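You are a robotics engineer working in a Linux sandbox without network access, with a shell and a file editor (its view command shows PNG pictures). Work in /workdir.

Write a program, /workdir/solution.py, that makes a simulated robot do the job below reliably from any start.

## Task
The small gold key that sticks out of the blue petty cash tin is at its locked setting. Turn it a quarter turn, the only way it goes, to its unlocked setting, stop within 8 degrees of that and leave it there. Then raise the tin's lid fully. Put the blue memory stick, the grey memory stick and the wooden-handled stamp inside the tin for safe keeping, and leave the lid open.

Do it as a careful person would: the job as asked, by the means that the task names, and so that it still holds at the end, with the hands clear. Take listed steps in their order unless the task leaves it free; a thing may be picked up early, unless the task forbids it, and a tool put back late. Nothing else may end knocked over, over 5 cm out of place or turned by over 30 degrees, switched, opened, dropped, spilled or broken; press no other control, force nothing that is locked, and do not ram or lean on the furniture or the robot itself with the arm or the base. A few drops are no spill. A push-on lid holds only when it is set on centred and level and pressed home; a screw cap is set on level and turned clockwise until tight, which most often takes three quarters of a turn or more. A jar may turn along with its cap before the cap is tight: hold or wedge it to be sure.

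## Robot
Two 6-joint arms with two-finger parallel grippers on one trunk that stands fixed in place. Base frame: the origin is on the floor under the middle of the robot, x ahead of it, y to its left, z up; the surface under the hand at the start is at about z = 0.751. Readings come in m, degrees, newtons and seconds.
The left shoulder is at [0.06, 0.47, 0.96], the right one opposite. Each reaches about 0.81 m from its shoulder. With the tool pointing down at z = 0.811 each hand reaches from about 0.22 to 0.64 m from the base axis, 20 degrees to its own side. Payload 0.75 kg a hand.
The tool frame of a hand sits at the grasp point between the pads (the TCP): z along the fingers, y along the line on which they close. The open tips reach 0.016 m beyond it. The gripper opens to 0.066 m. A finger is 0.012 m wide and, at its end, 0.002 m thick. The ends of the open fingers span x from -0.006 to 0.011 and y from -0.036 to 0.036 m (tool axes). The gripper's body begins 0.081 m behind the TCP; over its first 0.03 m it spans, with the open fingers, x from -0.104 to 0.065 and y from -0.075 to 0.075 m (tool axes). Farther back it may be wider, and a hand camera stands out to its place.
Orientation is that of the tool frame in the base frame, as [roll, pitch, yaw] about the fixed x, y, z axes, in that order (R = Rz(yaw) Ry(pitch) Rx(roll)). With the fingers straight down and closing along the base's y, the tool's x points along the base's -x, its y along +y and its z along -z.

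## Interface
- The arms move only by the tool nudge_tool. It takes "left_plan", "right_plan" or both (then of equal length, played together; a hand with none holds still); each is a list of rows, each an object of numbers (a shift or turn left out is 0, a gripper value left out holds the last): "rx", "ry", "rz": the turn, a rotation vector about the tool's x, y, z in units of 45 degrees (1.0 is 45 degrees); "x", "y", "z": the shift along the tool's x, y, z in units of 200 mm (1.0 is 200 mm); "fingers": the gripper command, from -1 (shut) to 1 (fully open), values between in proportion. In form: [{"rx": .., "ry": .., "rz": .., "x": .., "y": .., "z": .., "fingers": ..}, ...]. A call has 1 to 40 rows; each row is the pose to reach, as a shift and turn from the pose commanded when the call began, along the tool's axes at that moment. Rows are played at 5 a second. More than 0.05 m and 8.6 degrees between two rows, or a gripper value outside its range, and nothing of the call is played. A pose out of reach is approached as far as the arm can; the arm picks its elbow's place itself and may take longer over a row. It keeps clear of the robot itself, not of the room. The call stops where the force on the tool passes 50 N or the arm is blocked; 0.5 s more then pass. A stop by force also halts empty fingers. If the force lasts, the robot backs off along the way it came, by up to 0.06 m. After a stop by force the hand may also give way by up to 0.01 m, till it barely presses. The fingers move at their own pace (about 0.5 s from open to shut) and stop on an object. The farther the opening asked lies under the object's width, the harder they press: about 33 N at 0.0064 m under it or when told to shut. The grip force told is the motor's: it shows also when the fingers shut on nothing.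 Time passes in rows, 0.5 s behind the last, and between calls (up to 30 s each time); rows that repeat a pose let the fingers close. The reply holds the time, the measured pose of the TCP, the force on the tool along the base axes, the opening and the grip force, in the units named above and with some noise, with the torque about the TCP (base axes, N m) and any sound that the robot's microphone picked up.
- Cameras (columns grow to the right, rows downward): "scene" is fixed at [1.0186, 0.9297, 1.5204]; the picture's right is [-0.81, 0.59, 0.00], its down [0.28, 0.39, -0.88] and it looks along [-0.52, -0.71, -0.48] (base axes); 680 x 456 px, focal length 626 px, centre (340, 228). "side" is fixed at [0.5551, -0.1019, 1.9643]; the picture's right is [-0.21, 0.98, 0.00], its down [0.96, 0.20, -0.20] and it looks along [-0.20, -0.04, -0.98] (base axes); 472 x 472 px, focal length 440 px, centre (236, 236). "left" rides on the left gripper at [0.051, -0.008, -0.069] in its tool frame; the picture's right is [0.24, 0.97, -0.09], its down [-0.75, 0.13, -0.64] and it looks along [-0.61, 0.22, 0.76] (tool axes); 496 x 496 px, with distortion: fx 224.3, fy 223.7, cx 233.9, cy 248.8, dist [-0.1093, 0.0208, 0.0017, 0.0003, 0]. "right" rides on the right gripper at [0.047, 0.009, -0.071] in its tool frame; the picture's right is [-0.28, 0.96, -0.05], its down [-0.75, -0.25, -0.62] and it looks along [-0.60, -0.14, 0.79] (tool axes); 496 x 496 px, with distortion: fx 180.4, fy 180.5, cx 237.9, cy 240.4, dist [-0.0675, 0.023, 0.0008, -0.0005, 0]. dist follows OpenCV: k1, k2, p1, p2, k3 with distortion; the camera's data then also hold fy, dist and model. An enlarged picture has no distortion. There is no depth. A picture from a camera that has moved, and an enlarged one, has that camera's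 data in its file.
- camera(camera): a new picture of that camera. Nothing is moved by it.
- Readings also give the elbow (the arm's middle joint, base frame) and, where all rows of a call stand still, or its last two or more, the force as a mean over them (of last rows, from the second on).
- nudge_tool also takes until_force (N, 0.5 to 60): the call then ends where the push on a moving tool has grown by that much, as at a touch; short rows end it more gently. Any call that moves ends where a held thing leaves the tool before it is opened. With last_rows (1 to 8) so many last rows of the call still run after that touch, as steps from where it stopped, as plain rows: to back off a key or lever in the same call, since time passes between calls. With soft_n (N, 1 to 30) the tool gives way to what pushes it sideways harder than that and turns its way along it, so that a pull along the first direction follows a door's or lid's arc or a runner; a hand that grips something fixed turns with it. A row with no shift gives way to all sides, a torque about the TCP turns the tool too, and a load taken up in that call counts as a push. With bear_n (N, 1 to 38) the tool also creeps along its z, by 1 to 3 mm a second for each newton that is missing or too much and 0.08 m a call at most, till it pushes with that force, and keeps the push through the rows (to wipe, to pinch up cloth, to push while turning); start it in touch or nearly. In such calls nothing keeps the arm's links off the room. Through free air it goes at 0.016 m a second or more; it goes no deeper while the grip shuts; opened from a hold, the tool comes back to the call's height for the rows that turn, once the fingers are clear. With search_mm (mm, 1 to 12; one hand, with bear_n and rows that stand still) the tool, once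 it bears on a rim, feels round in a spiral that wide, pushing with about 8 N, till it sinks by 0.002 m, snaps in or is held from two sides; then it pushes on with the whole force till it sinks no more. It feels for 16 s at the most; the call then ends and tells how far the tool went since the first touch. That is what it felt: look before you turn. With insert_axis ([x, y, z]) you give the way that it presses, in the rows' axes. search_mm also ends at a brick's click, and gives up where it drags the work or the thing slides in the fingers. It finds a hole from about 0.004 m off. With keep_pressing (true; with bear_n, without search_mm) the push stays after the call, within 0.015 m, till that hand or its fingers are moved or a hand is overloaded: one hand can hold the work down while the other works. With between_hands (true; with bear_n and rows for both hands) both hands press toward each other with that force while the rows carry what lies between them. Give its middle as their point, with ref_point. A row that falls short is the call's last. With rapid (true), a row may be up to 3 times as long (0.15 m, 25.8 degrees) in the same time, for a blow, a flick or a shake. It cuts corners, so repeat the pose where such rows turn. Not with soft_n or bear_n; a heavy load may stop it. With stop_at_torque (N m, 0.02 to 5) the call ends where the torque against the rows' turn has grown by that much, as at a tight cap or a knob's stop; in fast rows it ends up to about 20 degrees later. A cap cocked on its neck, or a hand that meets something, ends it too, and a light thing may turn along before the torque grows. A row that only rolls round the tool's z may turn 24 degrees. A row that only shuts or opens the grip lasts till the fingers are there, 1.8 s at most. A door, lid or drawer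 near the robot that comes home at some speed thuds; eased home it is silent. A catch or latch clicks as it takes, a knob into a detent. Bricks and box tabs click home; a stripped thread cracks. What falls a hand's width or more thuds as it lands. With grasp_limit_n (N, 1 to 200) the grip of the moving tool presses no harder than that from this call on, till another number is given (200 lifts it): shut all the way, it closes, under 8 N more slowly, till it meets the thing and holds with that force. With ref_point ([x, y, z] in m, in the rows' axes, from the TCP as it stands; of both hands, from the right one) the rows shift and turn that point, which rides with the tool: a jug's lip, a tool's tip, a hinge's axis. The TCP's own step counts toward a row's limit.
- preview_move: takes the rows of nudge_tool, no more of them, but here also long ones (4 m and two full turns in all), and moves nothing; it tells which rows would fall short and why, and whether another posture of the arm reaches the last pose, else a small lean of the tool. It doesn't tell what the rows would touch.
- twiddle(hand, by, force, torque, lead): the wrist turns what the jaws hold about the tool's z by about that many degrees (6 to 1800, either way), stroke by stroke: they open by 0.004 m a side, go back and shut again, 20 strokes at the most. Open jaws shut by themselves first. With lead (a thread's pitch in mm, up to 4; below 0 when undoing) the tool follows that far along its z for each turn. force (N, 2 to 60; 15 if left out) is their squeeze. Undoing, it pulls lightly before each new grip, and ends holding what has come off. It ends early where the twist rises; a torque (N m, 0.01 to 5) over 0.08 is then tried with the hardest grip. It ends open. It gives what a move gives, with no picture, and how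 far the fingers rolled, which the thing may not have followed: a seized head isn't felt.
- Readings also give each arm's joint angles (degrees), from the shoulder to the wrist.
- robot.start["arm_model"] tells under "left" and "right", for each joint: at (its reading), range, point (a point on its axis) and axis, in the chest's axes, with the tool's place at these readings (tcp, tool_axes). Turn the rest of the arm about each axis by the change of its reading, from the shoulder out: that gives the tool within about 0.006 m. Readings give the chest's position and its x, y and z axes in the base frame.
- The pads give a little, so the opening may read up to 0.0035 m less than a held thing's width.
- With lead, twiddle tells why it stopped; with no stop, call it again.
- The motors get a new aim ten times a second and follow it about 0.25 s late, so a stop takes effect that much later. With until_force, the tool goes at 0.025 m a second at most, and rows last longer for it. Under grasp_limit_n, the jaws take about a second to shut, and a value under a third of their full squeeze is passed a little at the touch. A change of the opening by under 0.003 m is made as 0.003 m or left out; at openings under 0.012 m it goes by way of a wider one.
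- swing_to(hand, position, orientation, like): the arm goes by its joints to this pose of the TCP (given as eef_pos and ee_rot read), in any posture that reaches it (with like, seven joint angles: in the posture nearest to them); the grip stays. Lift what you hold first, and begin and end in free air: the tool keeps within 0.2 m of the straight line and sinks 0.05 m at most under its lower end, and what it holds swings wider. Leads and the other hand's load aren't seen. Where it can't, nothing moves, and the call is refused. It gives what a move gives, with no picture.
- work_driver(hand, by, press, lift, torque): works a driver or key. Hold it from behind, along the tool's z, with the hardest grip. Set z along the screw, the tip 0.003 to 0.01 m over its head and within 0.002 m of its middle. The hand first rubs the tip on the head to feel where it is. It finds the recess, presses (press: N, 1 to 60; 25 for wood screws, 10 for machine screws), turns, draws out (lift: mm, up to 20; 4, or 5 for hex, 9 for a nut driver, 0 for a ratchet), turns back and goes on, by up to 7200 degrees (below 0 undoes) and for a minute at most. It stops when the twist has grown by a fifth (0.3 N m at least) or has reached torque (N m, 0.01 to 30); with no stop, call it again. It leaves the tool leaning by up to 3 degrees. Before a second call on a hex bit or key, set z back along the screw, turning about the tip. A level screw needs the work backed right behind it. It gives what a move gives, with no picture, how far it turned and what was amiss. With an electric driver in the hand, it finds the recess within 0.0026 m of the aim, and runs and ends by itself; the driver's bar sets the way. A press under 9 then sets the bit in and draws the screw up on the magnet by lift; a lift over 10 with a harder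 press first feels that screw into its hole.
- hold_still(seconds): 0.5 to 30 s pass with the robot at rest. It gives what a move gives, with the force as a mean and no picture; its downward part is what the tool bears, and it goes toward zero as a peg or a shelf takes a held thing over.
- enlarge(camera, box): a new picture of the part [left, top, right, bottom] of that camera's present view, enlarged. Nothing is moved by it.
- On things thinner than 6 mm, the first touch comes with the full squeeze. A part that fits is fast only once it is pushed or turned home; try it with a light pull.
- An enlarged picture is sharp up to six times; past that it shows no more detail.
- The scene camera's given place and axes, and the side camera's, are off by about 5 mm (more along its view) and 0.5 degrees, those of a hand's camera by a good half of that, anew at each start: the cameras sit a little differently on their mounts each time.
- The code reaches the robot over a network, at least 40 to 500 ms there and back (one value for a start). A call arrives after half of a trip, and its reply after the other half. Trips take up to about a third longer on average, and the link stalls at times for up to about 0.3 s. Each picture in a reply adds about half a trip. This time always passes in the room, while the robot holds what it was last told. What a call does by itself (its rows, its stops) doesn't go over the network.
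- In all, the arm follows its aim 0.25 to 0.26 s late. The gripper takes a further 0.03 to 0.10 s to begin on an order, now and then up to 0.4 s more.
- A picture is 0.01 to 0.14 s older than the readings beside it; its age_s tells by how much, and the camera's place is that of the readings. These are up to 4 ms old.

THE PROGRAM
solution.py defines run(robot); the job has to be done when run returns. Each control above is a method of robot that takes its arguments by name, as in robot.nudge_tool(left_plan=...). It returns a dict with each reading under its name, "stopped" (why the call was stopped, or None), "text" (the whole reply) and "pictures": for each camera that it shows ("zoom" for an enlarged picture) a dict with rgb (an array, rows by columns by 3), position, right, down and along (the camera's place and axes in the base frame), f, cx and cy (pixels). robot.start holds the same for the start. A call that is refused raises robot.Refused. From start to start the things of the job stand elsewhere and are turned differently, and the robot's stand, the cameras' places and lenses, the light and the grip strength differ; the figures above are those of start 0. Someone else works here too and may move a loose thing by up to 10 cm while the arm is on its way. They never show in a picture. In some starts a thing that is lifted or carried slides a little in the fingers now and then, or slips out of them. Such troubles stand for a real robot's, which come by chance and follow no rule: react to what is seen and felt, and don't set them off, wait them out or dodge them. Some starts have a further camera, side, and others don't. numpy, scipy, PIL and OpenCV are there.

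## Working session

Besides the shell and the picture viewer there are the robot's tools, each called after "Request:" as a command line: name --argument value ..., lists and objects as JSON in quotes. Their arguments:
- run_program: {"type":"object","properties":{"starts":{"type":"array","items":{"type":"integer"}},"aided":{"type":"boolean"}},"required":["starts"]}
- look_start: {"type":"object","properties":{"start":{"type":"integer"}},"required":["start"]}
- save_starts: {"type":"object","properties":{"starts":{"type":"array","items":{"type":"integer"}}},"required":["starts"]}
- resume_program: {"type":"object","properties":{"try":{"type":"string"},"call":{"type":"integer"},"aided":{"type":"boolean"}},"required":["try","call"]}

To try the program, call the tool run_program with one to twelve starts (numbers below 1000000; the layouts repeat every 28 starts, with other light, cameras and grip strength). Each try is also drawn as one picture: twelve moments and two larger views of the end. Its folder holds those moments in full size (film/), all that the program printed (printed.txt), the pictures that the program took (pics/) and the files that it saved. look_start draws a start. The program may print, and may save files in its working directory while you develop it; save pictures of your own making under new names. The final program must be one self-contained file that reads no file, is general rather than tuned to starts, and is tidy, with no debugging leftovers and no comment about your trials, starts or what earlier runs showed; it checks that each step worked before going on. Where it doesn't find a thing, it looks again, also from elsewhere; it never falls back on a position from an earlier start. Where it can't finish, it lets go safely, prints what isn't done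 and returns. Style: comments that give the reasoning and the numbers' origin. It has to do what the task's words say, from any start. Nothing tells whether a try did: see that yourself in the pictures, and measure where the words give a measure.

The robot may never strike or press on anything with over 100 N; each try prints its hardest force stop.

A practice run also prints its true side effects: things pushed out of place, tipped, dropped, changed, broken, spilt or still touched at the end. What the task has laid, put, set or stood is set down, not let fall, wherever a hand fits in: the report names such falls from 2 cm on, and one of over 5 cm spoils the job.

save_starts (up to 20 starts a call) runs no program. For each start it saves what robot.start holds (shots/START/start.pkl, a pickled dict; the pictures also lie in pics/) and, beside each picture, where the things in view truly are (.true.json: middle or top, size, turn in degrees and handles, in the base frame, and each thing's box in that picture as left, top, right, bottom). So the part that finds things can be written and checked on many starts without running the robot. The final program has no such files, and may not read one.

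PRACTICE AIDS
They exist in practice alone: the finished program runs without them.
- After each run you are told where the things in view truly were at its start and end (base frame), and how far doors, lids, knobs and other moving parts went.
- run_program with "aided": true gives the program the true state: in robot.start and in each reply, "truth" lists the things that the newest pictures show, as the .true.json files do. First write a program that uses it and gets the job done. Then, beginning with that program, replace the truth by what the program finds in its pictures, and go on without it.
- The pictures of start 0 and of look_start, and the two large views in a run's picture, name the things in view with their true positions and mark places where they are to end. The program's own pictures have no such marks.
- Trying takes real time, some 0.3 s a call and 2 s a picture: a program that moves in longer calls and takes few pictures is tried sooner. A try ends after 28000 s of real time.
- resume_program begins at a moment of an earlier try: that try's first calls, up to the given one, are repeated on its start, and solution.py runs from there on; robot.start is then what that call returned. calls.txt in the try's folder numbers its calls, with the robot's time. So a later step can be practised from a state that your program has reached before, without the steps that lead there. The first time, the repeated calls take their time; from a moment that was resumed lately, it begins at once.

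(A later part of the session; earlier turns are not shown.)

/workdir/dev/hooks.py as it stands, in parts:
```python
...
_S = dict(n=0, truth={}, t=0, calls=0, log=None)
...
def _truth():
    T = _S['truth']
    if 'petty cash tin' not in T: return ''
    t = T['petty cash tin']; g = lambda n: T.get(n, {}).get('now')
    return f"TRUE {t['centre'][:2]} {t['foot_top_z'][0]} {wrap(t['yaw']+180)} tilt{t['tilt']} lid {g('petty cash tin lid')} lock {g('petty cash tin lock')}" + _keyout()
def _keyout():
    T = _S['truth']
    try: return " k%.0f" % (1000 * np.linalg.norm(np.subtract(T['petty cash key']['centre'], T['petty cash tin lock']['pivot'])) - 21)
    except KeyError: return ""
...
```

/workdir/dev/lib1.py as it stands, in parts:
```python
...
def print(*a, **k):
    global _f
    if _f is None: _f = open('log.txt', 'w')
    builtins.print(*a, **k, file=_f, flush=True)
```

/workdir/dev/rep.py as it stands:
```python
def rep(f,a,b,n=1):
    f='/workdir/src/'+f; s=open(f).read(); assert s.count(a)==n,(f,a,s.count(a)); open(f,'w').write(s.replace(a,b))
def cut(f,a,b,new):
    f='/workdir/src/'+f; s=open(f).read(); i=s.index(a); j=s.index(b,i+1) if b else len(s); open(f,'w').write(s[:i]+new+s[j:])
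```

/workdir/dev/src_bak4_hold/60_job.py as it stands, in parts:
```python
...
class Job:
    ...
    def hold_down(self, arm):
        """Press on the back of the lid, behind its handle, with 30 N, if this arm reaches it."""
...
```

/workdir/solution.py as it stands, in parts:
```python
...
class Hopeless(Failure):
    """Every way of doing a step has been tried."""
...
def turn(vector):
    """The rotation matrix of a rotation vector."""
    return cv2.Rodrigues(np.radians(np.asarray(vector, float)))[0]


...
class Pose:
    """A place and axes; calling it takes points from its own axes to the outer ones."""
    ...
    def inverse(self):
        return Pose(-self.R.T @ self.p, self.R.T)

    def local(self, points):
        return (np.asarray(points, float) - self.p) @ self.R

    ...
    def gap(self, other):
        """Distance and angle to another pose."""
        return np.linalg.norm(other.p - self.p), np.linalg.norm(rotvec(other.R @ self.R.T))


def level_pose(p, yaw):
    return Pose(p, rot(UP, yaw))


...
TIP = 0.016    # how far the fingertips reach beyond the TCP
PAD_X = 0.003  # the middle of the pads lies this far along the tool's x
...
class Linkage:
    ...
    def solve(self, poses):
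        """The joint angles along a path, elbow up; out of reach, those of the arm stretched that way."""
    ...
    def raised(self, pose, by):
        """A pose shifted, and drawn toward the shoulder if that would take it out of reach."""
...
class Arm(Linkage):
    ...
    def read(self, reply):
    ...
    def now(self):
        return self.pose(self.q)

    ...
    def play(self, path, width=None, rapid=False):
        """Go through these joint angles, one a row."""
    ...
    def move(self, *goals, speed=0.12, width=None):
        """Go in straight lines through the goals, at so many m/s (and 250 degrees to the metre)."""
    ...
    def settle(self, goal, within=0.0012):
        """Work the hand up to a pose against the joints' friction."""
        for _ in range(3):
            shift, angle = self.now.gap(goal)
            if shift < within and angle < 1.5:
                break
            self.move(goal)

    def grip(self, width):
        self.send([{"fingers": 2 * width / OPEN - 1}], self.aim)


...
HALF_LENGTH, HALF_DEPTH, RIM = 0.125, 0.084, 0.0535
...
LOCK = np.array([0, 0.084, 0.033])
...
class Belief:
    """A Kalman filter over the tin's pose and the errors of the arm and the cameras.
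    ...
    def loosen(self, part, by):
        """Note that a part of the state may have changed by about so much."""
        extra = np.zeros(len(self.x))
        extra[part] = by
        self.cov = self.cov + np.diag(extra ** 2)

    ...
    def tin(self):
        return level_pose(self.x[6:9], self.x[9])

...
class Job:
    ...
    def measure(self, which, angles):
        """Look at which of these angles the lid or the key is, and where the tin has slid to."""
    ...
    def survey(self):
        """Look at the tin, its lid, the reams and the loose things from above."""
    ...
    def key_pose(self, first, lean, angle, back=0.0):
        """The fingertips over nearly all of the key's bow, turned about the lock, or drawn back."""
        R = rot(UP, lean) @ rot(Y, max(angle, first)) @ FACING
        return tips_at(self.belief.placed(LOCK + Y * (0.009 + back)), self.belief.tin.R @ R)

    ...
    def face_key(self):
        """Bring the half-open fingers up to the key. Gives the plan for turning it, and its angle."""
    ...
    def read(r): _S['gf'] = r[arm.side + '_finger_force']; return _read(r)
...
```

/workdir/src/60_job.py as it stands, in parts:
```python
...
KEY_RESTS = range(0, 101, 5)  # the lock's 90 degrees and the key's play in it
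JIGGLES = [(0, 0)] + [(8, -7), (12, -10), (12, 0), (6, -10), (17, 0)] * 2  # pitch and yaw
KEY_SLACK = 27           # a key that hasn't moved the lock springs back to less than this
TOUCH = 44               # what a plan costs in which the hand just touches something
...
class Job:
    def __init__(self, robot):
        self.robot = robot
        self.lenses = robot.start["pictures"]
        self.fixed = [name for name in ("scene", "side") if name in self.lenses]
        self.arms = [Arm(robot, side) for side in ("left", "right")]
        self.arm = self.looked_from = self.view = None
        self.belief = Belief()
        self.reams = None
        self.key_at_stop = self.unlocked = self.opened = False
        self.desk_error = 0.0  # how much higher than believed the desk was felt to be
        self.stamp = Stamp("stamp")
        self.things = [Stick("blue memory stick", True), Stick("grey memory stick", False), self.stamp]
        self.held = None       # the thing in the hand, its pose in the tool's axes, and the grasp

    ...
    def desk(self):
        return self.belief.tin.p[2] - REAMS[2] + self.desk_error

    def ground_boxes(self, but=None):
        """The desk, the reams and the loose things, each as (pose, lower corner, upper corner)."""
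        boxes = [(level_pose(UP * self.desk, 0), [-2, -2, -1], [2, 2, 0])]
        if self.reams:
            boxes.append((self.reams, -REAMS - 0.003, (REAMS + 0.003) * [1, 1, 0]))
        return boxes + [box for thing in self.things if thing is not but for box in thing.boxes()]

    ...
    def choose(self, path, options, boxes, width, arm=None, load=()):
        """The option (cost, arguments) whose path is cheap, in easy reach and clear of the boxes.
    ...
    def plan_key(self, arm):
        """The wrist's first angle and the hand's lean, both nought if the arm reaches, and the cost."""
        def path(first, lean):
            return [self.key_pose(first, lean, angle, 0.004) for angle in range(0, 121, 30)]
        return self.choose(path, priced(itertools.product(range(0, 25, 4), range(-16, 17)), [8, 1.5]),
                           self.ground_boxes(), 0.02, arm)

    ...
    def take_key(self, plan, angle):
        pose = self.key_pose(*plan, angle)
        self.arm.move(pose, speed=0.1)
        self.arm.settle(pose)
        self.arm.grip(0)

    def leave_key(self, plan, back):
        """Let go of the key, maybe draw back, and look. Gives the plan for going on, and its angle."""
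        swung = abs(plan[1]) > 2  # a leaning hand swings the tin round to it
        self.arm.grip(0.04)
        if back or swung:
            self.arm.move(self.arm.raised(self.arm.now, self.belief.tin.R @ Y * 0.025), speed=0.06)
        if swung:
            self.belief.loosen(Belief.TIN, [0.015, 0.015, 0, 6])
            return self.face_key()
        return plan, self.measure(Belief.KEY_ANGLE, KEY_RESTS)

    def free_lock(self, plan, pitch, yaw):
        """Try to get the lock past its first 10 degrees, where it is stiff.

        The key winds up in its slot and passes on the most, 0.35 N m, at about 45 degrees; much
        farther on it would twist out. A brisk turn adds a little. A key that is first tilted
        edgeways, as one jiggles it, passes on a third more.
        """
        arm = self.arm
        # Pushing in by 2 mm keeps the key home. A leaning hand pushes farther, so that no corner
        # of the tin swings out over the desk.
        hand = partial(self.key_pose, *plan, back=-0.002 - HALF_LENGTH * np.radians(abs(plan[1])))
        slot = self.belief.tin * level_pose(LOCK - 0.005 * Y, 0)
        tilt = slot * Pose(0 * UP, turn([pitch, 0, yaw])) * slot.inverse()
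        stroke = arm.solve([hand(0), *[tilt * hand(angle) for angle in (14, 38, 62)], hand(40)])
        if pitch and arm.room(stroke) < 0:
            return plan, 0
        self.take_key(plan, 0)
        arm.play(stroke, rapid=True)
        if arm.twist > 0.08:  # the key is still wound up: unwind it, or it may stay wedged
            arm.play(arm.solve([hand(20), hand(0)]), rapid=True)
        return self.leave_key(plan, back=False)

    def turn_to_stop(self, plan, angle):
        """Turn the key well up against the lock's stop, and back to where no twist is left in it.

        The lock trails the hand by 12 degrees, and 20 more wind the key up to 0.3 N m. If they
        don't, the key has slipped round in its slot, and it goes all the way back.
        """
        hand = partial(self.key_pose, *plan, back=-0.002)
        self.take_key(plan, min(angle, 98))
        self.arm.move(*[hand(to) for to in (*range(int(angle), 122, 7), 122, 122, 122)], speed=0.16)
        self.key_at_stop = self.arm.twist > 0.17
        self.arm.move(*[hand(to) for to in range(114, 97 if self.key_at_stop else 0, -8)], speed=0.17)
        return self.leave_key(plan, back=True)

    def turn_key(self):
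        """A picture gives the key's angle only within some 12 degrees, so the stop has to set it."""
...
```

```bash
cd /workdir && sed -n '/def hold_down/,/def take_key/p;/def turn_key/,/# ----.*the lid/p' dev/src_bak4_hold/60_job.py; diff dev/src_bak4_hold/30_arm.py src/30_arm.py | head -50; cat dev/e12.py
```

```text
    def hold_down(self, arm):
        """Press on the back of the lid, behind its handle, with 30 N, if this arm reaches it."""
        tin = self.belief.tin

        def path(along, forward, lean):
            point = tin([along, forward - 0.05, TOP + 0.01])
            out = unit((point - arm.shoulder) * [1, 1, 0])
            pose = tips_at(point, rot(np.cross(out, UP), lean) @ frame(-UP, -out))
            return [arm.raised(pose, UP * 0.06), pose]
        ways = itertools.product(np.arange(-0.09, 0.1, 0.03), (0, 0.09), range(0, 81, 5))
        other_hand = tin, [-0.12, 0.1, -0.1], [0.12, 0.5, 0.3]
        way, cost = self.choose(path, priced(ways, [0.03, 0.04, 40]), self.tin_boxes() + [other_hand], 0.04, arm)
        if cost < TOUCH:
            over, near = path(*way)
            arm.move(over, width=0.04)
            arm.move(near, speed=0.05)
            for arm.press in (15, 30):  # the arm is so soft that the first 15 N also close the gap
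                arm.move(*[arm.now.shifted(-UP * 0.002)] * 2)

    def free_lock(self, plan):
        """Get the lock past its first 10 degrees, where it is stiff. Gives the plan and the key's angle.

        The key winds up in its slot and passes on the most, 0.35 N m, at about 45 degrees; a
        brisk turn adds a little, and much farther on it would twist out. Loaded edgeways it
        passes on a third more, but then the other hand has to keep the tin from sliding.
        """
        helper = next(arm for arm in self.arms if arm is not self.arm)
        try:
            for edgeways in (0, -0.008, 0.008, -0.012, 0.012, -0.005, 0.005, -0.016, 0.016, -0.01, 0.01):
                if edgeways and not helper.press:
                    self.hold_down(helper)
                    self.measure(Belief.KEY_ANGLE, KEY_RESTS)
                # Pushing in by 2 mm keeps the key home. A leaning hand pushes farther, so that
                # no corner of the tin swings out over the desk.
                hand = partial(self.key_pose, *plan, back=-0.002 - HALF_LENGTH * np.radians(abs(plan[1])))
                load = self.belief.tin.R @ unit(X + UP) * edgeways * bool(helper.press)
                self.take_key(plan, 0)
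                stroke = [hand(0), *[hand(angle).shifted(load) for angle in (14, 39, 64)], hand(40)]
                self.arm.play(self.arm.solve(stroke), rapid=True)
                plan, angle = self.leave_key(plan, back=False)
                if angle > KEY_SLACK:
                    return plan, angle
            raise Hopeless("the key won't turn")
        finally:
            helper.press = 0
            if helper.now.gap(helper.at_start)[0] > 0.03:
                helper.move(helper.now, helper.raised(helper.now, UP * 0.07), helper.at_start)

    def turn_key(self):
    def turn_key(self):
        """A picture gives the key's angle only within some 12 degrees, so the stop at 90 has to set it."""
        """A picture gives the key's angle only within some 12 degrees, so the stop at 90 has to set it."""
        plan, angle = self.face_key()
        plan, angle = self.face_key()
        for _ in range(4):
        for _ in range(4):
            if angle > 78 and self.key_at_stop:
            if angle > 78 and self.key_at_stop:
                return
                return
            if angle <= KEY_SLACK:
            if angle <= KEY_SLACK:
                plan, angle = self.free_lock(plan)
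                plan, angle = self.free_lock(plan)
            self.take_key(plan, min(angle, 98))
            self.take_key(plan, min(angle, 98))
            # The lock trails the hand by 14 degrees. Push the key home, go well up against the
            # The lock trails the hand by 14 degrees. Push the key home, go well up against the
            # stop, and come back to where no twist is left in the key.
            # stop, and come back to where no twist is left in the key.
            angles = *range(int(angle), 116, 7), 116, 116, 106, 98
            angles = *range(int(angle), 116, 7), 116, 116, 106, 98
            self.arm.move(*[self.key_pose(*plan, to, -0.002) for to in angles], speed=0.16)
            self.arm.move(*[self.key_pose(*plan, to, -0.002) for to in angles], speed=0.16)
            self.key_at_stop = True
            self.key_at_stop = True
            plan, angle = self.leave_key(plan, back=True)
            plan, angle = self.leave_key(plan, back=True)
        raise Failure("the key doesn't stay turned")
        raise Failure("the key doesn't stay turned")


    # ------------------------------------------------------------ the lid
    # ------------------------------------------------------------ the lid

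    def lip_pose(self, lean, angle, back=0.0):
        """The shut fingertips in the corner under the lid's lip, with the lid at an angle."""
        pitch, yaw_shut, yaw_open = lean
        R = (rot(UP, np.interp(angle, [20, 100], [yaw_shut, yaw_open]))
             @ rot(X, np.interp(angle, [10, 70], [0, 10 + pitch])) @ rot(Y, 90) @ FACING)
        pose = tips_at(self.belief.placed(HINGE + rot(X, angle) @ [0, 0.171, 0.0005]), self.belief.tin.R @ R)
        return pose.shifted(-pose.R[:, 2] * back)

    def plan_lid(self):
        """The hand's pose as a function of the lid's angle."""
        def path(*lean):
            return [self.lip_pose(lean, 0, 0.035)] + [self.lip_pose(lean, angle) for angle in range(0, 106, 15)]
        leans = itertools.product(range(-30, 21, 10), range(-16, 33, 8), range(-30, 51, 10))
        return partial(self.lip_pose, self.choose(path, priced(leans, [15, 12, 20]), self.ground_boxes(), 0)[0])

    def raise_lid(self):
        """Hook the lip and follow its arc: the tin slides at 2 N, so the fingers mustn't drag.

        From about 90 degrees the lid sinks to its stop by itself; pushed past that it tips the tin.
        """
        arm, hand = self.arm, self.plan_lid()
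        for _ in range(4):
            angle = self.belief.x[Belief.LID_ANGLE]
            if angle > LID_OPEN - 3:
                return
            if angle > 70:
                self.travel(hand(angle, 0.05), 0)
                arm.move(hand(angle), hand(LID_OPEN - 1), hand(LID_OPEN - 1, 0.04), speed=0.04)
            else:
                arm.move(hand(-1.8, 0.035), width=0)
                self.check_tin()
                arm.move(hand(-1.8), speed=0.04)
                arm.settle(hand(-1.8))
                # A lid that sticks would lift the tin with it. Spread between the lip and the
                # lock 15 mm below it, the fingers prise it off by 5 degrees.
                arm.move(hand(0), hand(2))
                arm.move(hand(3), hand(4), hand(5.5), width=0.03)
                arm.move(hand(10), width=0)
                if self.measure(Belief.LID_ANGLE, [8]) < 3:
                    arm.move(hand(-1.8), speed=0.03)
                    raise Failure("the lid doesn't rise")
                arm.move(*[hand(to) for to in range(13, 95, 3)], hand(94, 0.04))
            arm.move(hand(94, 0.15), width=OPEN)
            self.measure(Belief.LID_ANGLE, LID_RESTS)
        raise Failure("the lid doesn't stay open")

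    # ------------------------------------------------------------ the loose things

    def in_tin(self, places):
        return np.all(np.abs(self.belief.tin.local(places)[..., :2]) < [HALF_LENGTH - 0.01, HALF_DEPTH - 0.01], -1)

    def spot(self, thing, view, centre, radius):
        """Seek a thing in a view, within a radius of a point. Tells whether it is there."""
        tin, reams = self.belief.tin, self.reams
        blocked = view.cover(reams(box_corners(-REAMS, REAMS * [1, 1, 0])),
                             *[self.belief.placed(corners, part) for part, corners in BLUE_PARTS])

        def on_desk(places):
            return sample(blocked.view(np.uint8), view.project(places)[None])[0] == 0

        def on_reams(places):
            return np.all(np.abs(reams.local(places)[..., :2]) < REAMS[:2], -1) & ~self.in_tin(places)

        levels = [(self.desk, on_desk)]
        if thing.handled:
            levels += [(tin.p[2] + FLOOR, self.in_tin)] + [(tin.p[2], on_reams)] * thing.tumbled
        sightings = [sighting for level, possible in levels
                     for sighting in thing.sightings(view, np.r_[centre[:2], level], radius, possible)]
        if thing.pose:  # less is needed to believe that it still is where it was
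            sightings = [(score + 0.12 * (pose.gap(thing.pose)[0] < 0.015), pose) for score, pose in sightings]
        score, pose = max(sightings, key=lambda sighting: sighting[0], default=(0, None))
        if score > 0.52:
            thing.pose = pose
        return score > 0.52

    def glance(self, thing, radius):
        """Look from where the hand is at where a thing should be."""
        view = self.picture("hand", thing.middle(), radius)
        if thing is not self.stamp and not self.stamp.handled:  # it is tall enough to be in the way
            self.spot(self.stamp, view, thing.middle(), 0.2)
        return self.spot(thing, view, thing.middle(), radius + 0.03)

    def search(self, thing):
        """Look for a thing all about the tin, first from the place nearest to where it was."""
        tin = self.belief.tin
        places = [[-0.03, 0.22, 0.24], [0.15, 0.24, 0.16], [-0.18, 0.3, 0.16], [-0.22, 0.12, 0.16],
                  [0, 0.07, 0.16], [0, 0.36, 0.16], [0.22, 0.12, 0.2]]
        if thing.pose:
            places.sort(key=lambda place: np.linalg.norm((tin(place - 0.05 * Y) - thing.pose.p)[:2]))
        for place in places:
            self.look_from(place, 80)
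            view = self.picture()
            self.track(view)
            if self.spot(thing, view, tin(place - 0.05 * Y), 0.25):
                return
        for name, side in itertools.product(self.fixed, (-1, 1)):
            centre = tin([0.15 * side, 0.15, -REAMS[2]])
            if self.spot(thing, self.picture(name, centre, 0.22), centre, 0.25):
                return
        raise Hopeless("it wasn't found")

    def grasp_pose(self, thing, point, way, width, pitch, lean):
        """The pads on a point, but no deeper than what the thing rests on lets the fingertips go."""
        R = rot(UP, way - 90) @ rot(X, lean) @ rot(Y, -pitch) @ frame(-UP, -X)
        pose = Pose(point - R @ [PAD_X, 0, -0.002], R)
        tips = pose(np.vstack([finger_corners(width, side, 0) for side in (-1, 1)]))
        return pose.shifted(R[:, 2] / R[2, 2] * max(thing.level - tips[:, 2].min(), 0))

    def plan_grasp(self, thing):
        """The poses of a grasp, from the grasp itself upward, the fingers' opening, and the cost.

        The hand has to lean out by about 25 degrees to reach into the tin, so it grasps like that.
        """
        tin = self.belief.tin
        beyond = tin.local(thing.pose.p) * [1, 1, 0]
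        beyond -= np.clip(beyond, [-HALF_LENGTH, -HALF_DEPTH, 0], [HALF_LENGTH, HALF_DEPTH, 0])
        away, now = tin.R @ beyond / max(np.linalg.norm(beyond), 0.001), heading(self.arm.now.R[:, 1])

        def path(drift, *grasp):
            pose = self.grasp_pose(thing, *grasp)
            poses = [pose] + [self.arm.raised(pose, (UP + drift * away) * height) for height in (0.035, 0.07, 0.1)]
            return poses + [self.lifted(poses[-1])]

        best = None, np.inf, OPEN
        for width in sorted({grip[3] for grip in thing.grips()}):
            opening = min(width + thing.SPARE, OPEN)
            options = [(cost + ((pitch - 25) / 15) ** 2 + (lean / 8) ** 2 + 3 * drift + (wrap(way - now) / 120) ** 2,
                        (drift, point, way, opening, pitch, lean))
                       for cost, point, way, size, leans in thing.grips() if size == width
                       for pitch in range(-20, 46, 5) for lean in leans for drift in (0, 0.3)]
            if best[1] > min(cost for cost, _ in options):
                grasp, cost = self.choose(path, options, self.ground_boxes(thing) + self.tin_boxes(), opening)
                if cost < best[1]:
                    best = path(*grasp), cost, opening
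        return best

    def touch_down(self, pose):
        """Lower the hand in small steps to about a pose, till it stops following. Tells whether it did.

        Friction alone holds it back by up to 3 mm. The arm is so soft that 3 mm more is a few newtons.
        """
        slack = 0.003
        for above in np.arange(0.005, -0.016, -0.003):
            self.arm.move(pose.shifted(UP * above), speed=0.04)
            lag = self.arm.now.p[2] - pose.p[2] - above
            if lag > max(slack, 0) + 0.003:
                return True
            slack = min(slack, lag)
        return False

    def pick_up(self, thing):
        """Close in on a thing, looking again at each stage, since it may be moved meanwhile."""
        arm = self.arm
        for _ in range(4):
            poses, cost, opening = self.plan_grasp(thing)
            if cost > 1.5 * TOUCH:
                raise Failure("the hand can't get at it")
            if np.all(np.less(arm.now.gap(poses[3]), [0.045, 30])):
                break
            self.travel(poses[3], OPEN)
            if not self.glance(thing, 0.13):
                self.search(thing)
        arm.move(*poses[3:0:-1], width=opening)
        before = thing.pose
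        if not self.glance(thing, 0.07) or np.linalg.norm(thing.hold(before) - thing.hold(thing.pose)) > 0.015:
            arm.move(*poses[2:4])
            raise Failure("it has moved")
        correction = thing.shift(before)
        grasp, over = correction * poses[0], correction * poses[0].toward(poses[1], 0.45)
        arm.move(over, speed=0.06)
        arm.settle(over, 0.002)
        if grasp([PAD_X, 0, TIP])[2] > thing.level + 0.012:
            arm.move(grasp, speed=0.04)
        elif self.touch_down(grasp):
            felt = arm.now.p[2] - grasp.p[2]
            if abs(thing.level - self.desk) < 0.01:
                self.desk_error = np.clip(self.desk_error + felt, -0.005, 0.005)
            thing.pose = thing.pose.shifted(UP * felt)
            arm.move(arm.now.shifted(UP * 0.0007))  # fingertips that scrape along would jam
        arm.grip(0)
        if arm.width < 0.004:
            arm.grip(opening)
            arm.move(*poses[1:4])
            raise Failure("the fingers missed it")
        self.held = thing, arm.now.inverse() * thing.pose, arm.now
        thing.handled = True
        arm.move(*poses[1:], speed=0.1)

    def plan_place(self):
        """The pose in which the held thing rests on the tin's floor, clear of the walls and the others.

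        The stamp has to be set down upright, so the end of the tin that is nearest is kept for it.
        """
        thing, in_hand, grasp = self.held
        tin, load = self.belief.tin, in_hand(thing.corners)
        near = np.sign(tin.local(self.arm.shoulder)[0])
        others = [other.pose(other.corners) for other in self.things if other.stowed]
        if thing is not self.stamp:
            others += [tin(ring(radius, 0) + [0.07 * near, 0, 0]) for radius in (0.015, 0.032)]
        others, wanted = np.vstack(others + [tin.p + 1])[:, :2], 0.02 if thing is self.stamp else 0.012
        home = heading(self.arm.shoulder - tin.p) - heading(grasp.R @ [1, 0, -1])
        options = []
        for yaw, tilt in itertools.product((0, 20, -20, 40, -40, 65, -65, 90, -90, 135, -135, 180), thing.TILTS):
            R = rot(UP, home + yaw) @ grasp.R @ rot(Y, tilt)
            foot = np.r_[(R @ thing.middle(in_hand))[:2], (load @ R[2]).min()]
            for u, n in itertools.product(np.arange(-0.075, 0.08, 0.015), np.arange(-0.03, 0.04, 0.015)):
                pose = Pose(tin([u, n, FLOOR]) - foot, R)
                lack = max(wanted - cdist(pose(load)[:, :2], others).min(), 0)
                cost = (yaw / 40) ** 2 + (tilt / 12) ** 2 + (n / 0.03) ** 2 + (lack / 0.002) ** 2
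                options.append((cost + 8 * (0.075 - near * u), [pose]))
        boxes = self.tin_boxes() + (self.stamp.boxes() if self.stamp.stowed else [])
        (pose,), cost = self.choose(lambda pose: [pose, self.lifted(pose)], options, boxes,
                                    min(self.arm.width + 0.014, OPEN), load=load)
        return pose, cost

    def set_down(self, pose):
        """Lower the held thing to a pose until it rests, and let go of it."""
        arm, (thing, in_hand, _) = self.arm, self.held
        arm.move(arm.raised(pose, UP * 0.02), speed=0.08)
        self.touch_down(pose.shifted(UP * 0.002))
        thing.pose, self.held = arm.now * in_hand, None
        arm.grip(min(arm.width + 0.014, OPEN))
        arm.move(arm.raised(pose, UP * 0.03), arm.raised(pose, UP * 0.085), speed=0.08)

    def put_in(self):
        tin = self.belief.tin
        pose, cost = self.plan_place()
        if cost > 2 * TOUCH:
            raise Failure("there is no place for it in the tin")
        self.travel(self.lifted(pose))
        if self.arm.width < 0.004:
            raise Stopped("it has slipped out")
        self.belief.loosen(Belief.TIN, [0.002, 0.002, 0, 1])
        self.track(self.picture())
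        self.set_down(self.belief.tin * tin.inverse() * pose)

    def let_go(self):
        """Free the hand: what it still holds goes back to where it was taken from."""
        arm = self.arm
        if self.held and arm.width > 0.004:
            self.travel(arm.raised(self.held[2], UP * 0.03))
            self.set_down(self.held[2])
        elif self.held:
            thing, self.held = self.held[0], None
            thing.pose, thing.tumbled = arm.now, True
        if arm.width < 0.025:
            arm.grip(0.03)

    def put_away(self, thing):
        seen = thing.pose is not None
        for _ in range(5):
            try:
                self.let_go()
                if not seen:
                    self.search(thing)
                if self.in_tin(thing.middle()):
                    thing.stowed = True
                    return
                self.pick_up(thing)
                self.put_in()
                self.arm.grip(OPEN)
                seen = self.glance(thing, 0.07)
            except Hopeless:
                raise
            except Failure:
                seen = False
        raise Failure("it couldn't be put in")

    # ------------------------------------------------------------ the whole

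    def back_off(self):
        """Let go and draw the hand clear of what it was working on."""
        if self.arm:
            self.let_go()
            now = self.arm.now
            self.arm.move(self.arm.raised(now, -0.04 * now.R[:, 2]), speed=0.06)

    def open_tin(self):
        """Turn the key and raise the lid, or see that both still are as they should be."""
        for tries_left in (3, 2, 1, 0):
            self.unlocked = self.opened = False
            try:
                self.survey()
                self.turn_key()
                self.unlocked = True
                self.raise_lid()
                self.opened = True
                return
            except Failure as failure:
                self.back_off()
                if isinstance(failure, Hopeless) or not tries_left:
                    raise

    def work(self):
        self.open_tin()
        self.survey()
        for thing in self.things:
            try:
                self.put_away(thing)
            except Failure as failure:
                print(f"Leaving the {thing.name}: {failure}.")
                self.back_off()
        self.open_tin()
        self.look_from(*OVERVIEW)

    def undone(self):
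        steps = {"turning the key": self.unlocked, "raising the lid": self.opened}
        steps.update({f"putting the {thing.name} into the tin": thing.stowed for thing in self.things})
        return [step for step, done in steps.items() if not done]


def run(robot):
    job = Job(robot)
    try:
        job.work()
    except (Failure, robot.Refused) as failure:
        print(f"Giving up: {failure}.")
    for step in job.undone():
        print(f"Not done: {step}.")
88,89c88,89
<     def weight(self, q, press):
<         """The torque on each joint, in N m, of the arm's weight less what the fingertips press down with."""
---
>     def weight(self, q):
>         """The torque of the arm's own weight on each joint, in N m."""
91c91
<         loads = [(8.3, points[2], 2), (5.9, points[4], 3), (8.8, pose([0, 0, -0.1]), 6), (-press, pose.p, 6)]
---
>         loads = [(8.3, points[2], 2), (5.9, points[4], 3), (8.8, pose([0, 0, -0.1]), 6)]
112d111
<         self.press = 0   # how hard the fingertips are to press down, in newtons
120c119,120
<         self.width, self.force = value("grip_width"), np.array(value("wrist_force"))
---
>         self.width = value("grip_width")
>         self.twist = self.reading.R[:, 2] @ value("torque")  # friction alone shows as up to 0.1 N m
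137c137
<         weight = self.weight(q, self.press)
---
>         weight = self.weight(q)
153,154c153,154
<     def send(self, rows, aim, rapid=False):
<         stopped = self.read(self.robot.nudge_tool(**{self.side + "_plan": rows}, rapid=rapid))["stopped"]
---
>     def send(self, rows, aim, **how):
>         stopped = self.read(self.robot.nudge_tool(**{self.side + "_plan": rows}, **how))["stopped"]
179c179
<             self.send(rows, aim, rapid)
---
>             self.send(rows, aim, rapid=rapid)
204,205c204,205
<     def grip(self, width):
<         self.send([{"fingers": 2 * width / OPEN - 1}], self.aim)
---
>     def grip(self, width, force=200):
>         self.send([{"fingers": 2 * width / OPEN - 1}], self.aim, grasp_limit_n=force)
def run(robot):
    j = Job(robot); j.survey(); plan, _ = j.face_key(); arm = j.arm
    j.hold_down([a for a in j.arms if a is not arm][0])
    def Q(a, mid=None, d=-4, push=0, tx=0, ty=0, sx=0, sy=0):
        p = j.key_pose(-99, 0, a, (d - push) / 1000); M = j.key_pose(-99, 0, a if mid is None else mid).R
        p = p.shifted(M @ [sx / 1000, sy / 1000, 0])
        c = j.belief.placed(LOCK - Y * 0.005); T = M @ turn([tx, ty, 0]) @ M.T
        return Pose(c + T @ (p.p - c), T @ p.R)
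    lock = lambda: _S['truth']['petty cash tin lock']['now']
    V = [dict(sx=8), dict(sx=-8), dict(sx=15), dict(sx=-15), dict(sx=8, ty=-8), dict(sx=-8, ty=8), dict(ty=10), dict(ty=-10), dict(tx=8), dict(tx=-8), dict(), dict(d=-7, sx=10), dict(sx=10, ty=8)]
    res = ['' for v in V]; fwd = True
    j.measure(12, range(-10, 30, 5))
    try:
      for rnd in range(6):
        peak = (64, 73)[rnd % 2]
        for i, v in enumerate(V):
            s = 1 if fwd else -1; b = lock() + (0 if fwd else 180); d = v.get('d', -4)
            try:
                if abs(arm.now.gap(Q(b))[1]) > 70: arm.move(*[Q(a, d=8) for a in np.linspace(180 - b, b, 5)[1:]], speed=0.17)
                arm.move(Q(b, d=d), speed=0.17); arm.settle(Q(b, d=d), 0.002); arm.grip(0)
                arm.play(arm.solve([Q(b, d=d, push=2)] + [Q(b + s * a, b + s * 45, push=2, **v) for a in (peak - 50, peak - 25, peak)] + [Q(b + s * 40, d=d, push=2)]), rapid=True)
            except Stopped as e: res[i] += 's'
            arm.grip(0.04)
            ok = lock() > 9 if fwd else lock() < 3
            res[i] += 'FR'[not fwd] if ok else '.,'[not fwd]
            j.belief.loosen(Belief.TIN, [0.004, 0.004, 0, 2]); a = j.measure(12, range(-70, 110, 10))
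            if ok and fwd or abs(a - lock()) > 30:
                a += 0 if fwd else 180
                arm.move(Q(a), speed=0.17); arm.grip(0); arm.move(Q((a + b) / 2, push=2), Q(b - 4 * s, push=2), speed=0.17); arm.grip(0.04)
                if not ok: res[i] += 'p'
            if ok: fwd = not fwd
    finally:
        for v, r in zip(V, res): print(v, r)
        print(_truth())
```

```bash
cd /workdir && grep -o "lock [-0-9.]* k[-0-9]*" runs/034_start61/log.txt | tr '\n' ';'; cat > dev/e16.py <<'EOF'
def run(robot):
    j = Job(robot); j.survey(); plan, _ = j.face_key(); arm = j.arm
    if BRACE: hold_down(j)
    def Q(a, pitch=0, yaw=0, down=0, side=0, d=-2):
        slot = j.belief.tin * level_pose(LOCK - 0.005 * Y, 0)
        return slot * Pose([side / 1000, 0, -down / 1000], turn([pitch, 0, yaw])) * slot.inverse() * j.key_pose(-99, 0, a, d / 1000)
    T = _S['truth']; lock = lambda: T['petty cash tin lock']['now']
    res = ['' for v in V]; fwd = True
    j.measure(12, range(-10, 30, 5)); p0 = j.belief.tin.p
    try:
      for rnd in range(ROUNDS):
        for i, (pitch, yaw, down, side, peak) in enumerate(V):
            s = 1 if fwd else -1; l0 = lock(); b = l0 + (0 if fwd else 180); c0 = np.array(T['petty cash tin']['centre'])
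            try:
                if abs(arm.now.gap(Q(b))[1]) > 70: arm.move(*[Q(a, d=12) for a in np.linspace(180 - b, b, 5)[1:]], speed=0.17)
                arm.move(Q(b, d=0), speed=0.17); arm.settle(Q(b, d=0), 0.002); arm.grip(0)
                arm.play(arm.solve([Q(b, pitch / 2, 0, down), Q(b + s * (peak - 48), pitch, s * yaw * 0.3, down, s * side * 0.3), Q(b + s * (peak - 24), pitch, s * yaw * 0.8, down, s * side * 0.8),
                                    Q(b + s * peak, pitch, s * yaw, down, s * side), Q(b + s * (peak - 20), pitch / 2, s * yaw / 2, down / 2), Q(b + s * 35)]), rapid=True)
            except Stopped as e: res[i] += 's'
            ok = lock() > 9 if fwd else lock() < 3
            l1 = lock(); arm.play(arm.solve([Q(b + s * 17), Q(b - s * 4 * (ok and fwd))]), rapid=True)
            arm.grip(0.04)
            j.belief.loosen(Belief.TIN, [0.006, 0.006, 0, 4]); a = j.measure(12, range(-70, 110, 10))
            res[i] += f" {'FR'[not fwd]}{abs(l1 - l0):.1f}/{1000 * np.linalg.norm(T['petty cash tin']['centre'] - c0):.0f}mm{_keyout()[1:]}"
            if abs(a - lock()) > 30:
                a += 0 if fwd else 180
                arm.move(Q(a), speed=0.17); arm.grip(0); arm.move(Q((a + b) / 2), Q(b - 4 * s), speed=0.17); arm.grip(0.04); res[i] += 'p'
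            if ok: fwd = not fwd
            if np.linalg.norm(j.belief.tin.p - p0) > 0.06: return
    finally:
        for v, r in zip(V, res): print(v, r)
        print(_truth())
EOF
cat > dev/e16v.py <<'EOF'
BRACE, ROUNDS = False, 3
V = [(-10, 8, 10, 0, 62), (-10, 8, 10, -6, 62), (-10, 14, 15, -6, 62), (-6, 14, 18, -8, 62), (-14, 14, 15, -8, 70), (8, -7, 0, 0, 72), (0, 0, 0, 0, 74), (-10, 8, 10, -6, 74)]
EOF
cat src/*.py dev/e16v.py dev/e16.py dev/hooks.py > solution.py
```

```text
lock 0.0 k0;lock 0.0 k0;lock 0.0 k0;lock 0.0 k0;lock 0.0 k0;lock 0.0 k0;lock 0.0 k0;lock 0.0 k0;lock 0.0 k0;lock 0.0 k0;lock 0.0 k0;lock 0.0 k0;lock 0.0 k0;lock 0.0 k0;lock 0.0 k0;lock 0.0 k0;lock 0.0 k0;lock 0.0 k0;lock 0.0 k0;lock 0.0 k-0;lock 0.0 k-0;lock 0.0 k-0;
```

Request:
run_program --starts '[61]' --aided true

```text
start 61: the program crashed; ended at 134 s after 122 calls; force stops 5, the hardest at 50 N; side effects: ream is still touched; picture: runs/040_start61/film.png
truly, at the start (base frame, m): petty cash tin lock middle [0.517, 0.149, 0.884], turned to 0.0 degrees (shut 0.0, open 90.0); petty cash tin lid middle [0.51, 0.078, 0.926], turned to -0.0 degrees (shut 0.0, open 105.0); backup memory stick middle [0.415, 0.241, 0.749], turned 83.0 degrees; archive memory stick middle [0.68, 0.233, 0.749], turned 84.0 degrees; petty cash tin middle [0.509, 0.076, 0.876], turned 175.0 degrees; paid stamp middle [0.328, 0.358, 0.784], turned -164.0 degrees; laptop lid middle [0.484, -0.526, 0.871], turned to 116.3 degrees (shut 0.0, open 116.0); petty cash key middle [0.518, 0.167, 0.882], turned 175.0 degrees; ream of paper middle [0.509, 0.059, 0.823], turned -180.0 degrees
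truly, at the end (base frame, m): petty cash tin lock middle [0.51, 0.138, 0.882], turned to 90.0 degrees (shut 0.0, open 90.0); petty cash tin lid middle [0.499, 0.068, 0.926], turned to -0.0 degrees (shut 0.0, open 105.0); backup memory stick middle [0.415, 0.241, 0.749], turned 83.0 degrees; archive memory stick middle [0.68, 0.233, 0.749], turned 84.0 degrees; petty cash tin middle [0.498, 0.065, 0.876], turned 172.0 degrees; paid stamp middle [0.328, 0.358, 0.784], turned -164.0 degrees; petty cash key middle [0.512, 0.157, 0.882], turned -10.0 degrees; ream of paper middle [0.51, 0.058, 0.823], turned -180.0 degrees; ream of paper middle [0.509, 0.059, 0.771], turned 178.0 degrees; laptop lid middle [0.484, -0.526, 0.871], turned to 116.3 degrees (shut 0.0, open 116.0); water bottle middle [0.843, 0.352, 0.852], turned 83.0 degrees; lid middle [0.843, 0.352, 0.955], turned 83.0 degrees; water glass middle [0.891, 0.187, 0.79], turned 55.0 degrees; forecast sheet middle [0.697, -0.192, 0.746], its own corners [[0.795, -0.345, 0.746], [0.874, -0.15, 0.746], [0.599, -0.038, 0.746], [0.52, -0.233, 0.746]], 100% lying open; mug middle [0.839, -0.118, 0.792], turned -40.0 degrees; mug middle [0.931, 0.032, 0.797], turned 9.0 degrees
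truly, parts that move: petty cash tin lock turns from 0 (shut) to 90 (open) degrees: 0 at the start, 0 to 90 on the way, 90 at the end; petty cash tin lid turns from 0 (shut) to 105 (open) degrees: -0 at the start, -0 to -0 on the way, -0 at the end; laptop lid turns from 0 (shut) to 116 (open) degrees: 116.3 at the start, 116.3 to 116.3 on the way, 116.3 at the end
(-10, 8, 10, 0, 62)  F0.4/1mmk0s R4.5/1mmk1
(-10, 8, 10, -6, 62)  F34.9/1mmk0s R10.9/1mmk1
(-10, 14, 15, -6, 62)  R10.3/2mmk0s R13.4/2mmk1
(-6, 14, 18, -8, 62)  F36.1/1mmk0 R18.7/5mmk1p
(-14, 14, 15, -8, 70) s R0.5/1mmk0 R0.6/4mmk2
(8, -7, 0, 0, 72)  R7.1/1mmk0 R27.7/7mmk2
(0, 0, 0, 0, 74)  R2.3/1mmk1
(-10, 8, 10, -6, 74) s R2.5/2mmk0
TRUE [0.498, 0.065] 0.849 -8.0 tilt0 lid -0.0 lock 90.0 k1
Traceback (most recent call last):
  File "solution.py", line 1715, in run
    try: _run(_Robot(robot))
         ~~~~^^^^^^^^^^^^^^^
  File "solution.py", line 1620, in run
    j.belief.loosen(Belief.TIN, [0.006, 0.006, 0, 4]); a = j.measure(12, range(-70, 110, 10))
                                                           ~~~~~~~~~^^^^^^^^^^^^^^^^^^^^^^^^^
  File "solution.py", line 1040, in measure
    raise Failure("the tin isn't as it should be")
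<run_path>.Failure: the tin isn't as it should be
```

```bash
cd /workdir && grep -A2 "^!!" runs/040_start61/log.txt | grep -v FAILURE | cut -c1-170 | head -24; grep "n=6" runs/040_start61/log.txt | cut -c1-170 | head -5
```

```text
!! nudge_tool None ['heard: click']
c26 t36 play n=6 p=[0.523 0.188 0.878] err=[1. 1.1 0.1] 0.8d q=[10. 53. 82. 94. 87. 20.] F=[17. -3. -4.] w=0.0016 gf=21.4 tw=-0.17
c27 t37 play n=2 p=[0.522 0.189 0.878] err=[1.9 1.3 0.4] 1.0d q=[10. 53. 83. 94. 86. 53.] F=[19. -3. -4.] w=0.001 gf=20.5 tw=0.09
--
!! nudge_tool stopped in row 4 (left hand): the force on the tool passed its limit at 50 N (the readings are from after the stop); the commanded pose is now the measured 
c43 t61 play n=2 p=[0.523 0.187 0.88 ] err=[1.6 0.5 2.5] 1.2d q=[10. 53. 82. 94. 87. 54.] F=[ 18. -3. -10.] w=0.001 gf=20.6 tw=0.07
--
!! nudge_tool stopped in row 5 (left hand): the force on the tool passed its limit at 50 N (the readings are from after the stop); the commanded pose is now the measured 
c62 t80 play n=2 p=[0.524 0.184 0.881] err=[1.3 0.8 3. ] 0.7d q=[10. 53. 82. 94. 87. 55.] F=[16. -4. -9.] w=0.001 gf=21.0 tw=0.04
--
!! nudge_tool stopped in row 4 (left hand): the force on the tool passed its limit at 50 N (the readings are from after the stop); the commanded pose is now the measured 
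c69 t86 play n=2 p=[0.525 0.182 0.88 ] err=[1.9 1. 2.1] 0.9d q=[10. 54. 80. 94. 87. 60.] F=[ 19. -3. -12.] w=0.0012 gf=20.9 tw=0.05
--
!! nudge_tool stopped in row 5 (left hand): the force on the tool passed its limit at 50 N (the readings are from after the stop); the commanded pose is now the measured 
c76 t93 play n=2 p=[0.526 0.182 0.88 ] err=[1.4 1.3 2.2] 1.0d q=[10. 55. 79. 93. 87. 65.] F=[ 20. -2. -10.] w=0.0012 gf=20.7 tw=0.05
--
!! nudge_tool stopped in row 4 (left hand): the force on the tool passed its limit at 50 N (the readings are from after the stop); the commanded pose is now the measured 
c83 t99 play n=2 p=[0.526 0.18 0.879] err=[1.7 1.2 1.1] 0.8d q=[11. 55. 78. 93. 88. 70.] F=[ 20. -4. -12.] w=0.0012 gf=20.7 tw=0.04
c13 t19 play n=6 p=[0.523 0.189 0.882] err=[ 0.2 1.3 -0.9] 0.5d q=[ 10. 53. 82. 94. 87. -101.] F=[-1. 1. -6.] w=0.002 gf=21.1 tw=0.22
c19 t24 play n=6 p=[0.523 0.189 0.882] err=[-0.4 1.5 -0.3] 0.7d q=[ 10. 53. 82. 94. 87. -100.] F=[-3. 1. -2.] w=0.0012 gf=20.2 tw=-0.11
c26 t36 play n=6 p=[0.523 0.188 0.878] err=[1. 1.1 0.1] 0.8d q=[10. 53. 82. 94. 87. 20.] F=[17. -3. -4.] w=0.0016 gf=21.4 tw=-0.17
c34 t49 play n=6 p=[0.524 0.187 0.883] err=[-0.9 1.1 0.1] 1.1d q=[ 10. 53. 81. 93. 87. -98.] F=[-16. 1. 6.] w=0.0012 gf=21.0 tw=-0.09
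c48 t66 play n=6 p=[0.523 0.186 0.879] err=[-1.7 0.9 0.9] 0.3d q=[10. 54. 81. 93. 87. 26.] F=[-17. 3. 7.] w=0.0016 gf=20.8 tw=-0.16
```

```bash
cd /workdir && python - <<'EOF'
exec(open('dev/rep.py').read())
cut('60_job.py','    def leave_key(','    def turn_to_stop(','''    def leave_key(self, plan, back):
        """Let go of the key, maybe draw back, and look. Gives the plan for going on, and its angle."""
        swung = abs(plan[1]) > 2  # a leaning hand swings the tin round to it
        self.arm.grip(0.04)
        if back or swung:
            self.arm.move(self.arm.raised(self.arm.now, self.belief.tin.R @ Y * 0.025), speed=0.06)
        if swung:
            self.belief.loosen(Belief.TIN, [0.015, 0.015, 0, 6])
            return self.face_key()
        angle = self.measure(Belief.KEY_ANGLE, KEY_RESTS)
        return self.plan_key(self.arm)[0], angle

    def free_lock(self, plan, crank):
        """Try to get the lock past its first 10 degrees, where it is stiff.

        The key winds up in its slot and passes on the most, 0.35 N m, at about 45 degrees; much
        farther on it would twist out. Tilted down in the slot and pushed aside, it also works as a
        crank. A crank of 1 presses down with some 7 N, which keeps the tin from sliding.
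        """
        arm, slot = self.arm, self.belief.tin * level_pose(LOCK - 0.005 * Y, 0)
        # Pushing in by 2 mm keeps the key home. A hand that swings the tin pushes farther, so
        # that no corner of it comes out over the things on the desk.
        push = max(0.002, HALF_LENGTH * np.radians(abs(plan[1]) - 1))

        def hand(angle, down=0.0, aside=0.0):
            load = Pose([-0.006 * crank * aside, 0, -0.01 * crank * down],
                        turn([-10 * min(crank, 1) * down, 0, 8 * np.sqrt(crank) * aside]))
            return slot * load * slot.inverse() * self.key_pose(*plan, angle, -push)
        stroke = [hand(0, 0.7), hand(14, 1, 0.3), hand(38, 1, 0.8), hand(62, 1, 1), hand(42, 0.5, 0.5), hand(38)]
        if crank and self.choose(lambda: stroke, [(0, ())], self.ground_boxes(), 0)[1] > 1.5 * TOUCH:
            return plan, 0
        self.take_key(plan, 0)
        arm.play(arm.solve(stroke), rapid=True)
        stuck = arm.twist > 0.08
        if stuck:  # unwind the key, or it may stay wedged
            arm.play(arm.solve([hand(20), hand(0)]), rapid=True)
        plan, angle = self.leave_key(plan, back=False)
        return plan, angle if stuck else max(angle, KEY_SLACK)

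''')
cut('60_job.py','    def turn_key(','    # ------------------------------------------------------------ the lid','''    def turn_key(self):
        """A picture gives the key's angle only within some 12 degrees, so the stop has to set it."""
        plan, angle = self.face_key()
        while not (self.key_at_stop and angle > 78):
            crank = next(self.cranks, None)
            if crank is None:
                raise Hopeless("the key won't turn")
            if angle < KEY_SLACK:
                plan, angle = self.free_lock(plan, crank)
            if angle >= KEY_SLACK:
                plan, angle = self.turn_to_stop(plan, angle)

''')
cut('60_job.py','JIGGLES = ','KEY_SLACK =','CRANKS = 0, 1, 1.4, 1.8, 2.2, 1.2, 1.6, 2, 2.4, 2.8, 2, 2.8  # how hard the key is cranked, try by try\n')
rep('60_job.py','''        self.desk_error = 0.0''','''        self.cranks = iter(CRANKS)
        self.desk_error = 0.0''')
EOF
cat > dev/e17.py <<'EOF'
def run(robot):
    j = Job(robot); j.survey(); plan, _ = j.face_key(); arm = j.arm
    for crank in (1, 1.8, 2.8):
        slot = j.belief.tin * level_pose(LOCK - 0.005 * Y, 0)
        def hand(angle, down=0.0, aside=0.0):
            load = Pose([-0.006 * crank * aside, 0, -0.01 * crank * down], turn([-10 * min(crank, 1) * down, 0, 8 * np.sqrt(crank) * aside]))
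            return slot * load * slot.inverse() * j.key_pose(*plan, angle, -0.002)
        j.take_key(plan, 0)
        arm.play(arm.solve([hand(0, 0.7), hand(14, 1, 0.3), hand(28, 1, 0.8), hand(30, 1, 1)]), rapid=True)
        print(crank, _truth(), np.round(_S['last']['left_wrist_force']), (j.belief.tin.local(arm.now([PAD_X, 0, TIP])) * 1000).round())
        arm.play(arm.solve([hand(20, .5, .5), hand(0)]), rapid=True); plan, a = j.leave_key(plan, False); print('   ', _truth())
    for crank in (2.8, 2.2, 1.6):
        plan, a = j.free_lock(plan, crank); print(crank, a, _truth())
        if a > 26: break
EOF
cat src/*.py dev/e17.py dev/hooks.py > solution.py
```

```text
(no output)
```

Request:
run_program --starts '[61]' --aided true

```text
start 61: the program crashed; ended at 30 s after 25 calls; force stops 0; side effects: cash key is still touched; picture: runs/041_start61/film.png
truly, at the start (base frame, m): petty cash tin lock middle [0.517, 0.149, 0.884], turned to 0.0 degrees (shut 0.0, open 90.0); petty cash tin lid middle [0.51, 0.078, 0.926], turned to -0.0 degrees (shut 0.0, open 105.0); backup memory stick middle [0.415, 0.241, 0.749], turned 83.0 degrees; archive memory stick middle [0.68, 0.233, 0.749], turned 84.0 degrees; petty cash tin middle [0.509, 0.076, 0.876], turned 175.0 degrees; paid stamp middle [0.328, 0.358, 0.784], turned -164.0 degrees; laptop lid middle [0.484, -0.526, 0.871], turned to 116.3 degrees (shut 0.0, open 116.0); petty cash key middle [0.518, 0.167, 0.882], turned 175.0 degrees; ream of paper middle [0.509, 0.059, 0.823], turned -180.0 degrees
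truly, at the end (base frame, m): petty cash tin lock middle [0.506, 0.148, 0.884], turned to 0.5 degrees (shut 0.0, open 90.0); petty cash tin lid middle [0.502, 0.077, 0.926], turned to -0.0 degrees (shut 0.0, open 105.0); backup memory stick middle [0.415, 0.241, 0.749], turned 83.0 degrees; archive memory stick middle [0.68, 0.233, 0.749], turned 84.0 degrees; petty cash tin middle [0.502, 0.075, 0.876], turned 178.0 degrees; paid stamp middle [0.328, 0.358, 0.784], turned -164.0 degrees; petty cash key middle [0.505, 0.166, 0.881], turned 176.0 degrees; ream of paper middle [0.509, 0.06, 0.824], turned -180.0 degrees; ream of paper middle [0.509, 0.06, 0.772], turned 178.0 degrees; laptop lid middle [0.484, -0.526, 0.871], turned to 116.3 degrees (shut 0.0, open 116.0); water bottle middle [0.843, 0.352, 0.852], turned 83.0 degrees; lid middle [0.843, 0.352, 0.955], turned 83.0 degrees; water glass middle [0.891, 0.187, 0.79], turned 55.0 degrees; forecast sheet middle [0.697, -0.192, 0.746], its own corners [[0.795, -0.345, 0.746], [0.874, -0.15, 0.746], [0.599, -0.038, 0.746], [0.52, -0.233, 0.746]], 100% lying open; mug middle [0.839, -0.118, 0.792], turned -40.0 degrees
truly, parts that move: petty cash tin lock turns from 0 (shut) to 90 (open) degrees: 0 at the start, 0 to 0.5 on the way, 0.5 at the end; petty cash tin lid turns from 0 (shut) to 105 (open) degrees: -0 at the start, -0 to -0 on the way, -0 at the end; laptop lid turns from 0 (shut) to 116 (open) degrees: 116.3 at the start, 116.3 to 116.3 on the way, 116.3 at the end
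1 TRUE [0.508, 0.077] 0.849 -5.0 tilt0 lid -0.0 lock 0.5 k0 [16. -1. -2.] [-3. 94. 31.]
    TRUE [0.509, 0.075] 0.849 -5.0 tilt0 lid -0.0 lock 0.0 k0
1.8 TRUE [0.506, 0.076] 0.849 -4.0 tilt0 lid -0.0 lock 0.5 k0 [16. -1.  0.] [-6. 93. 30.]
    TRUE [0.508, 0.074] 0.849 -5.0 tilt0 lid -0.0 lock 0.0 k0
Traceback (most recent call last):
  File "solution.py", line 1701, in run
    try: _run(_Robot(robot))
         ~~~~^^^^^^^^^^^^^^^
  File "solution.py", line 1610, in run
    arm.play(arm.solve([hand(0, 0.7), hand(14, 1, 0.3), hand(28, 1, 0.8), hand(30, 1, 1)]), rapid=True)
    ~~~~~~~~^^^^^^^^^^^^^^^^^^^^^^^^^^^^^^^^^^^^^^^^^^^^^^^^^^^^^^^^^^^^^^^^^^^^^^^^^^^^^^^^^^^^^^^^^^^
  File "solution.py", line 1648, in w
    r = f(self, *a, **k); after(self, r, *a, **k); return r
  File "solution.py", line 424, in play
    raise Stopped("something is in the arm's way")
<run_path>.Stopped: something is in the arm's way
```

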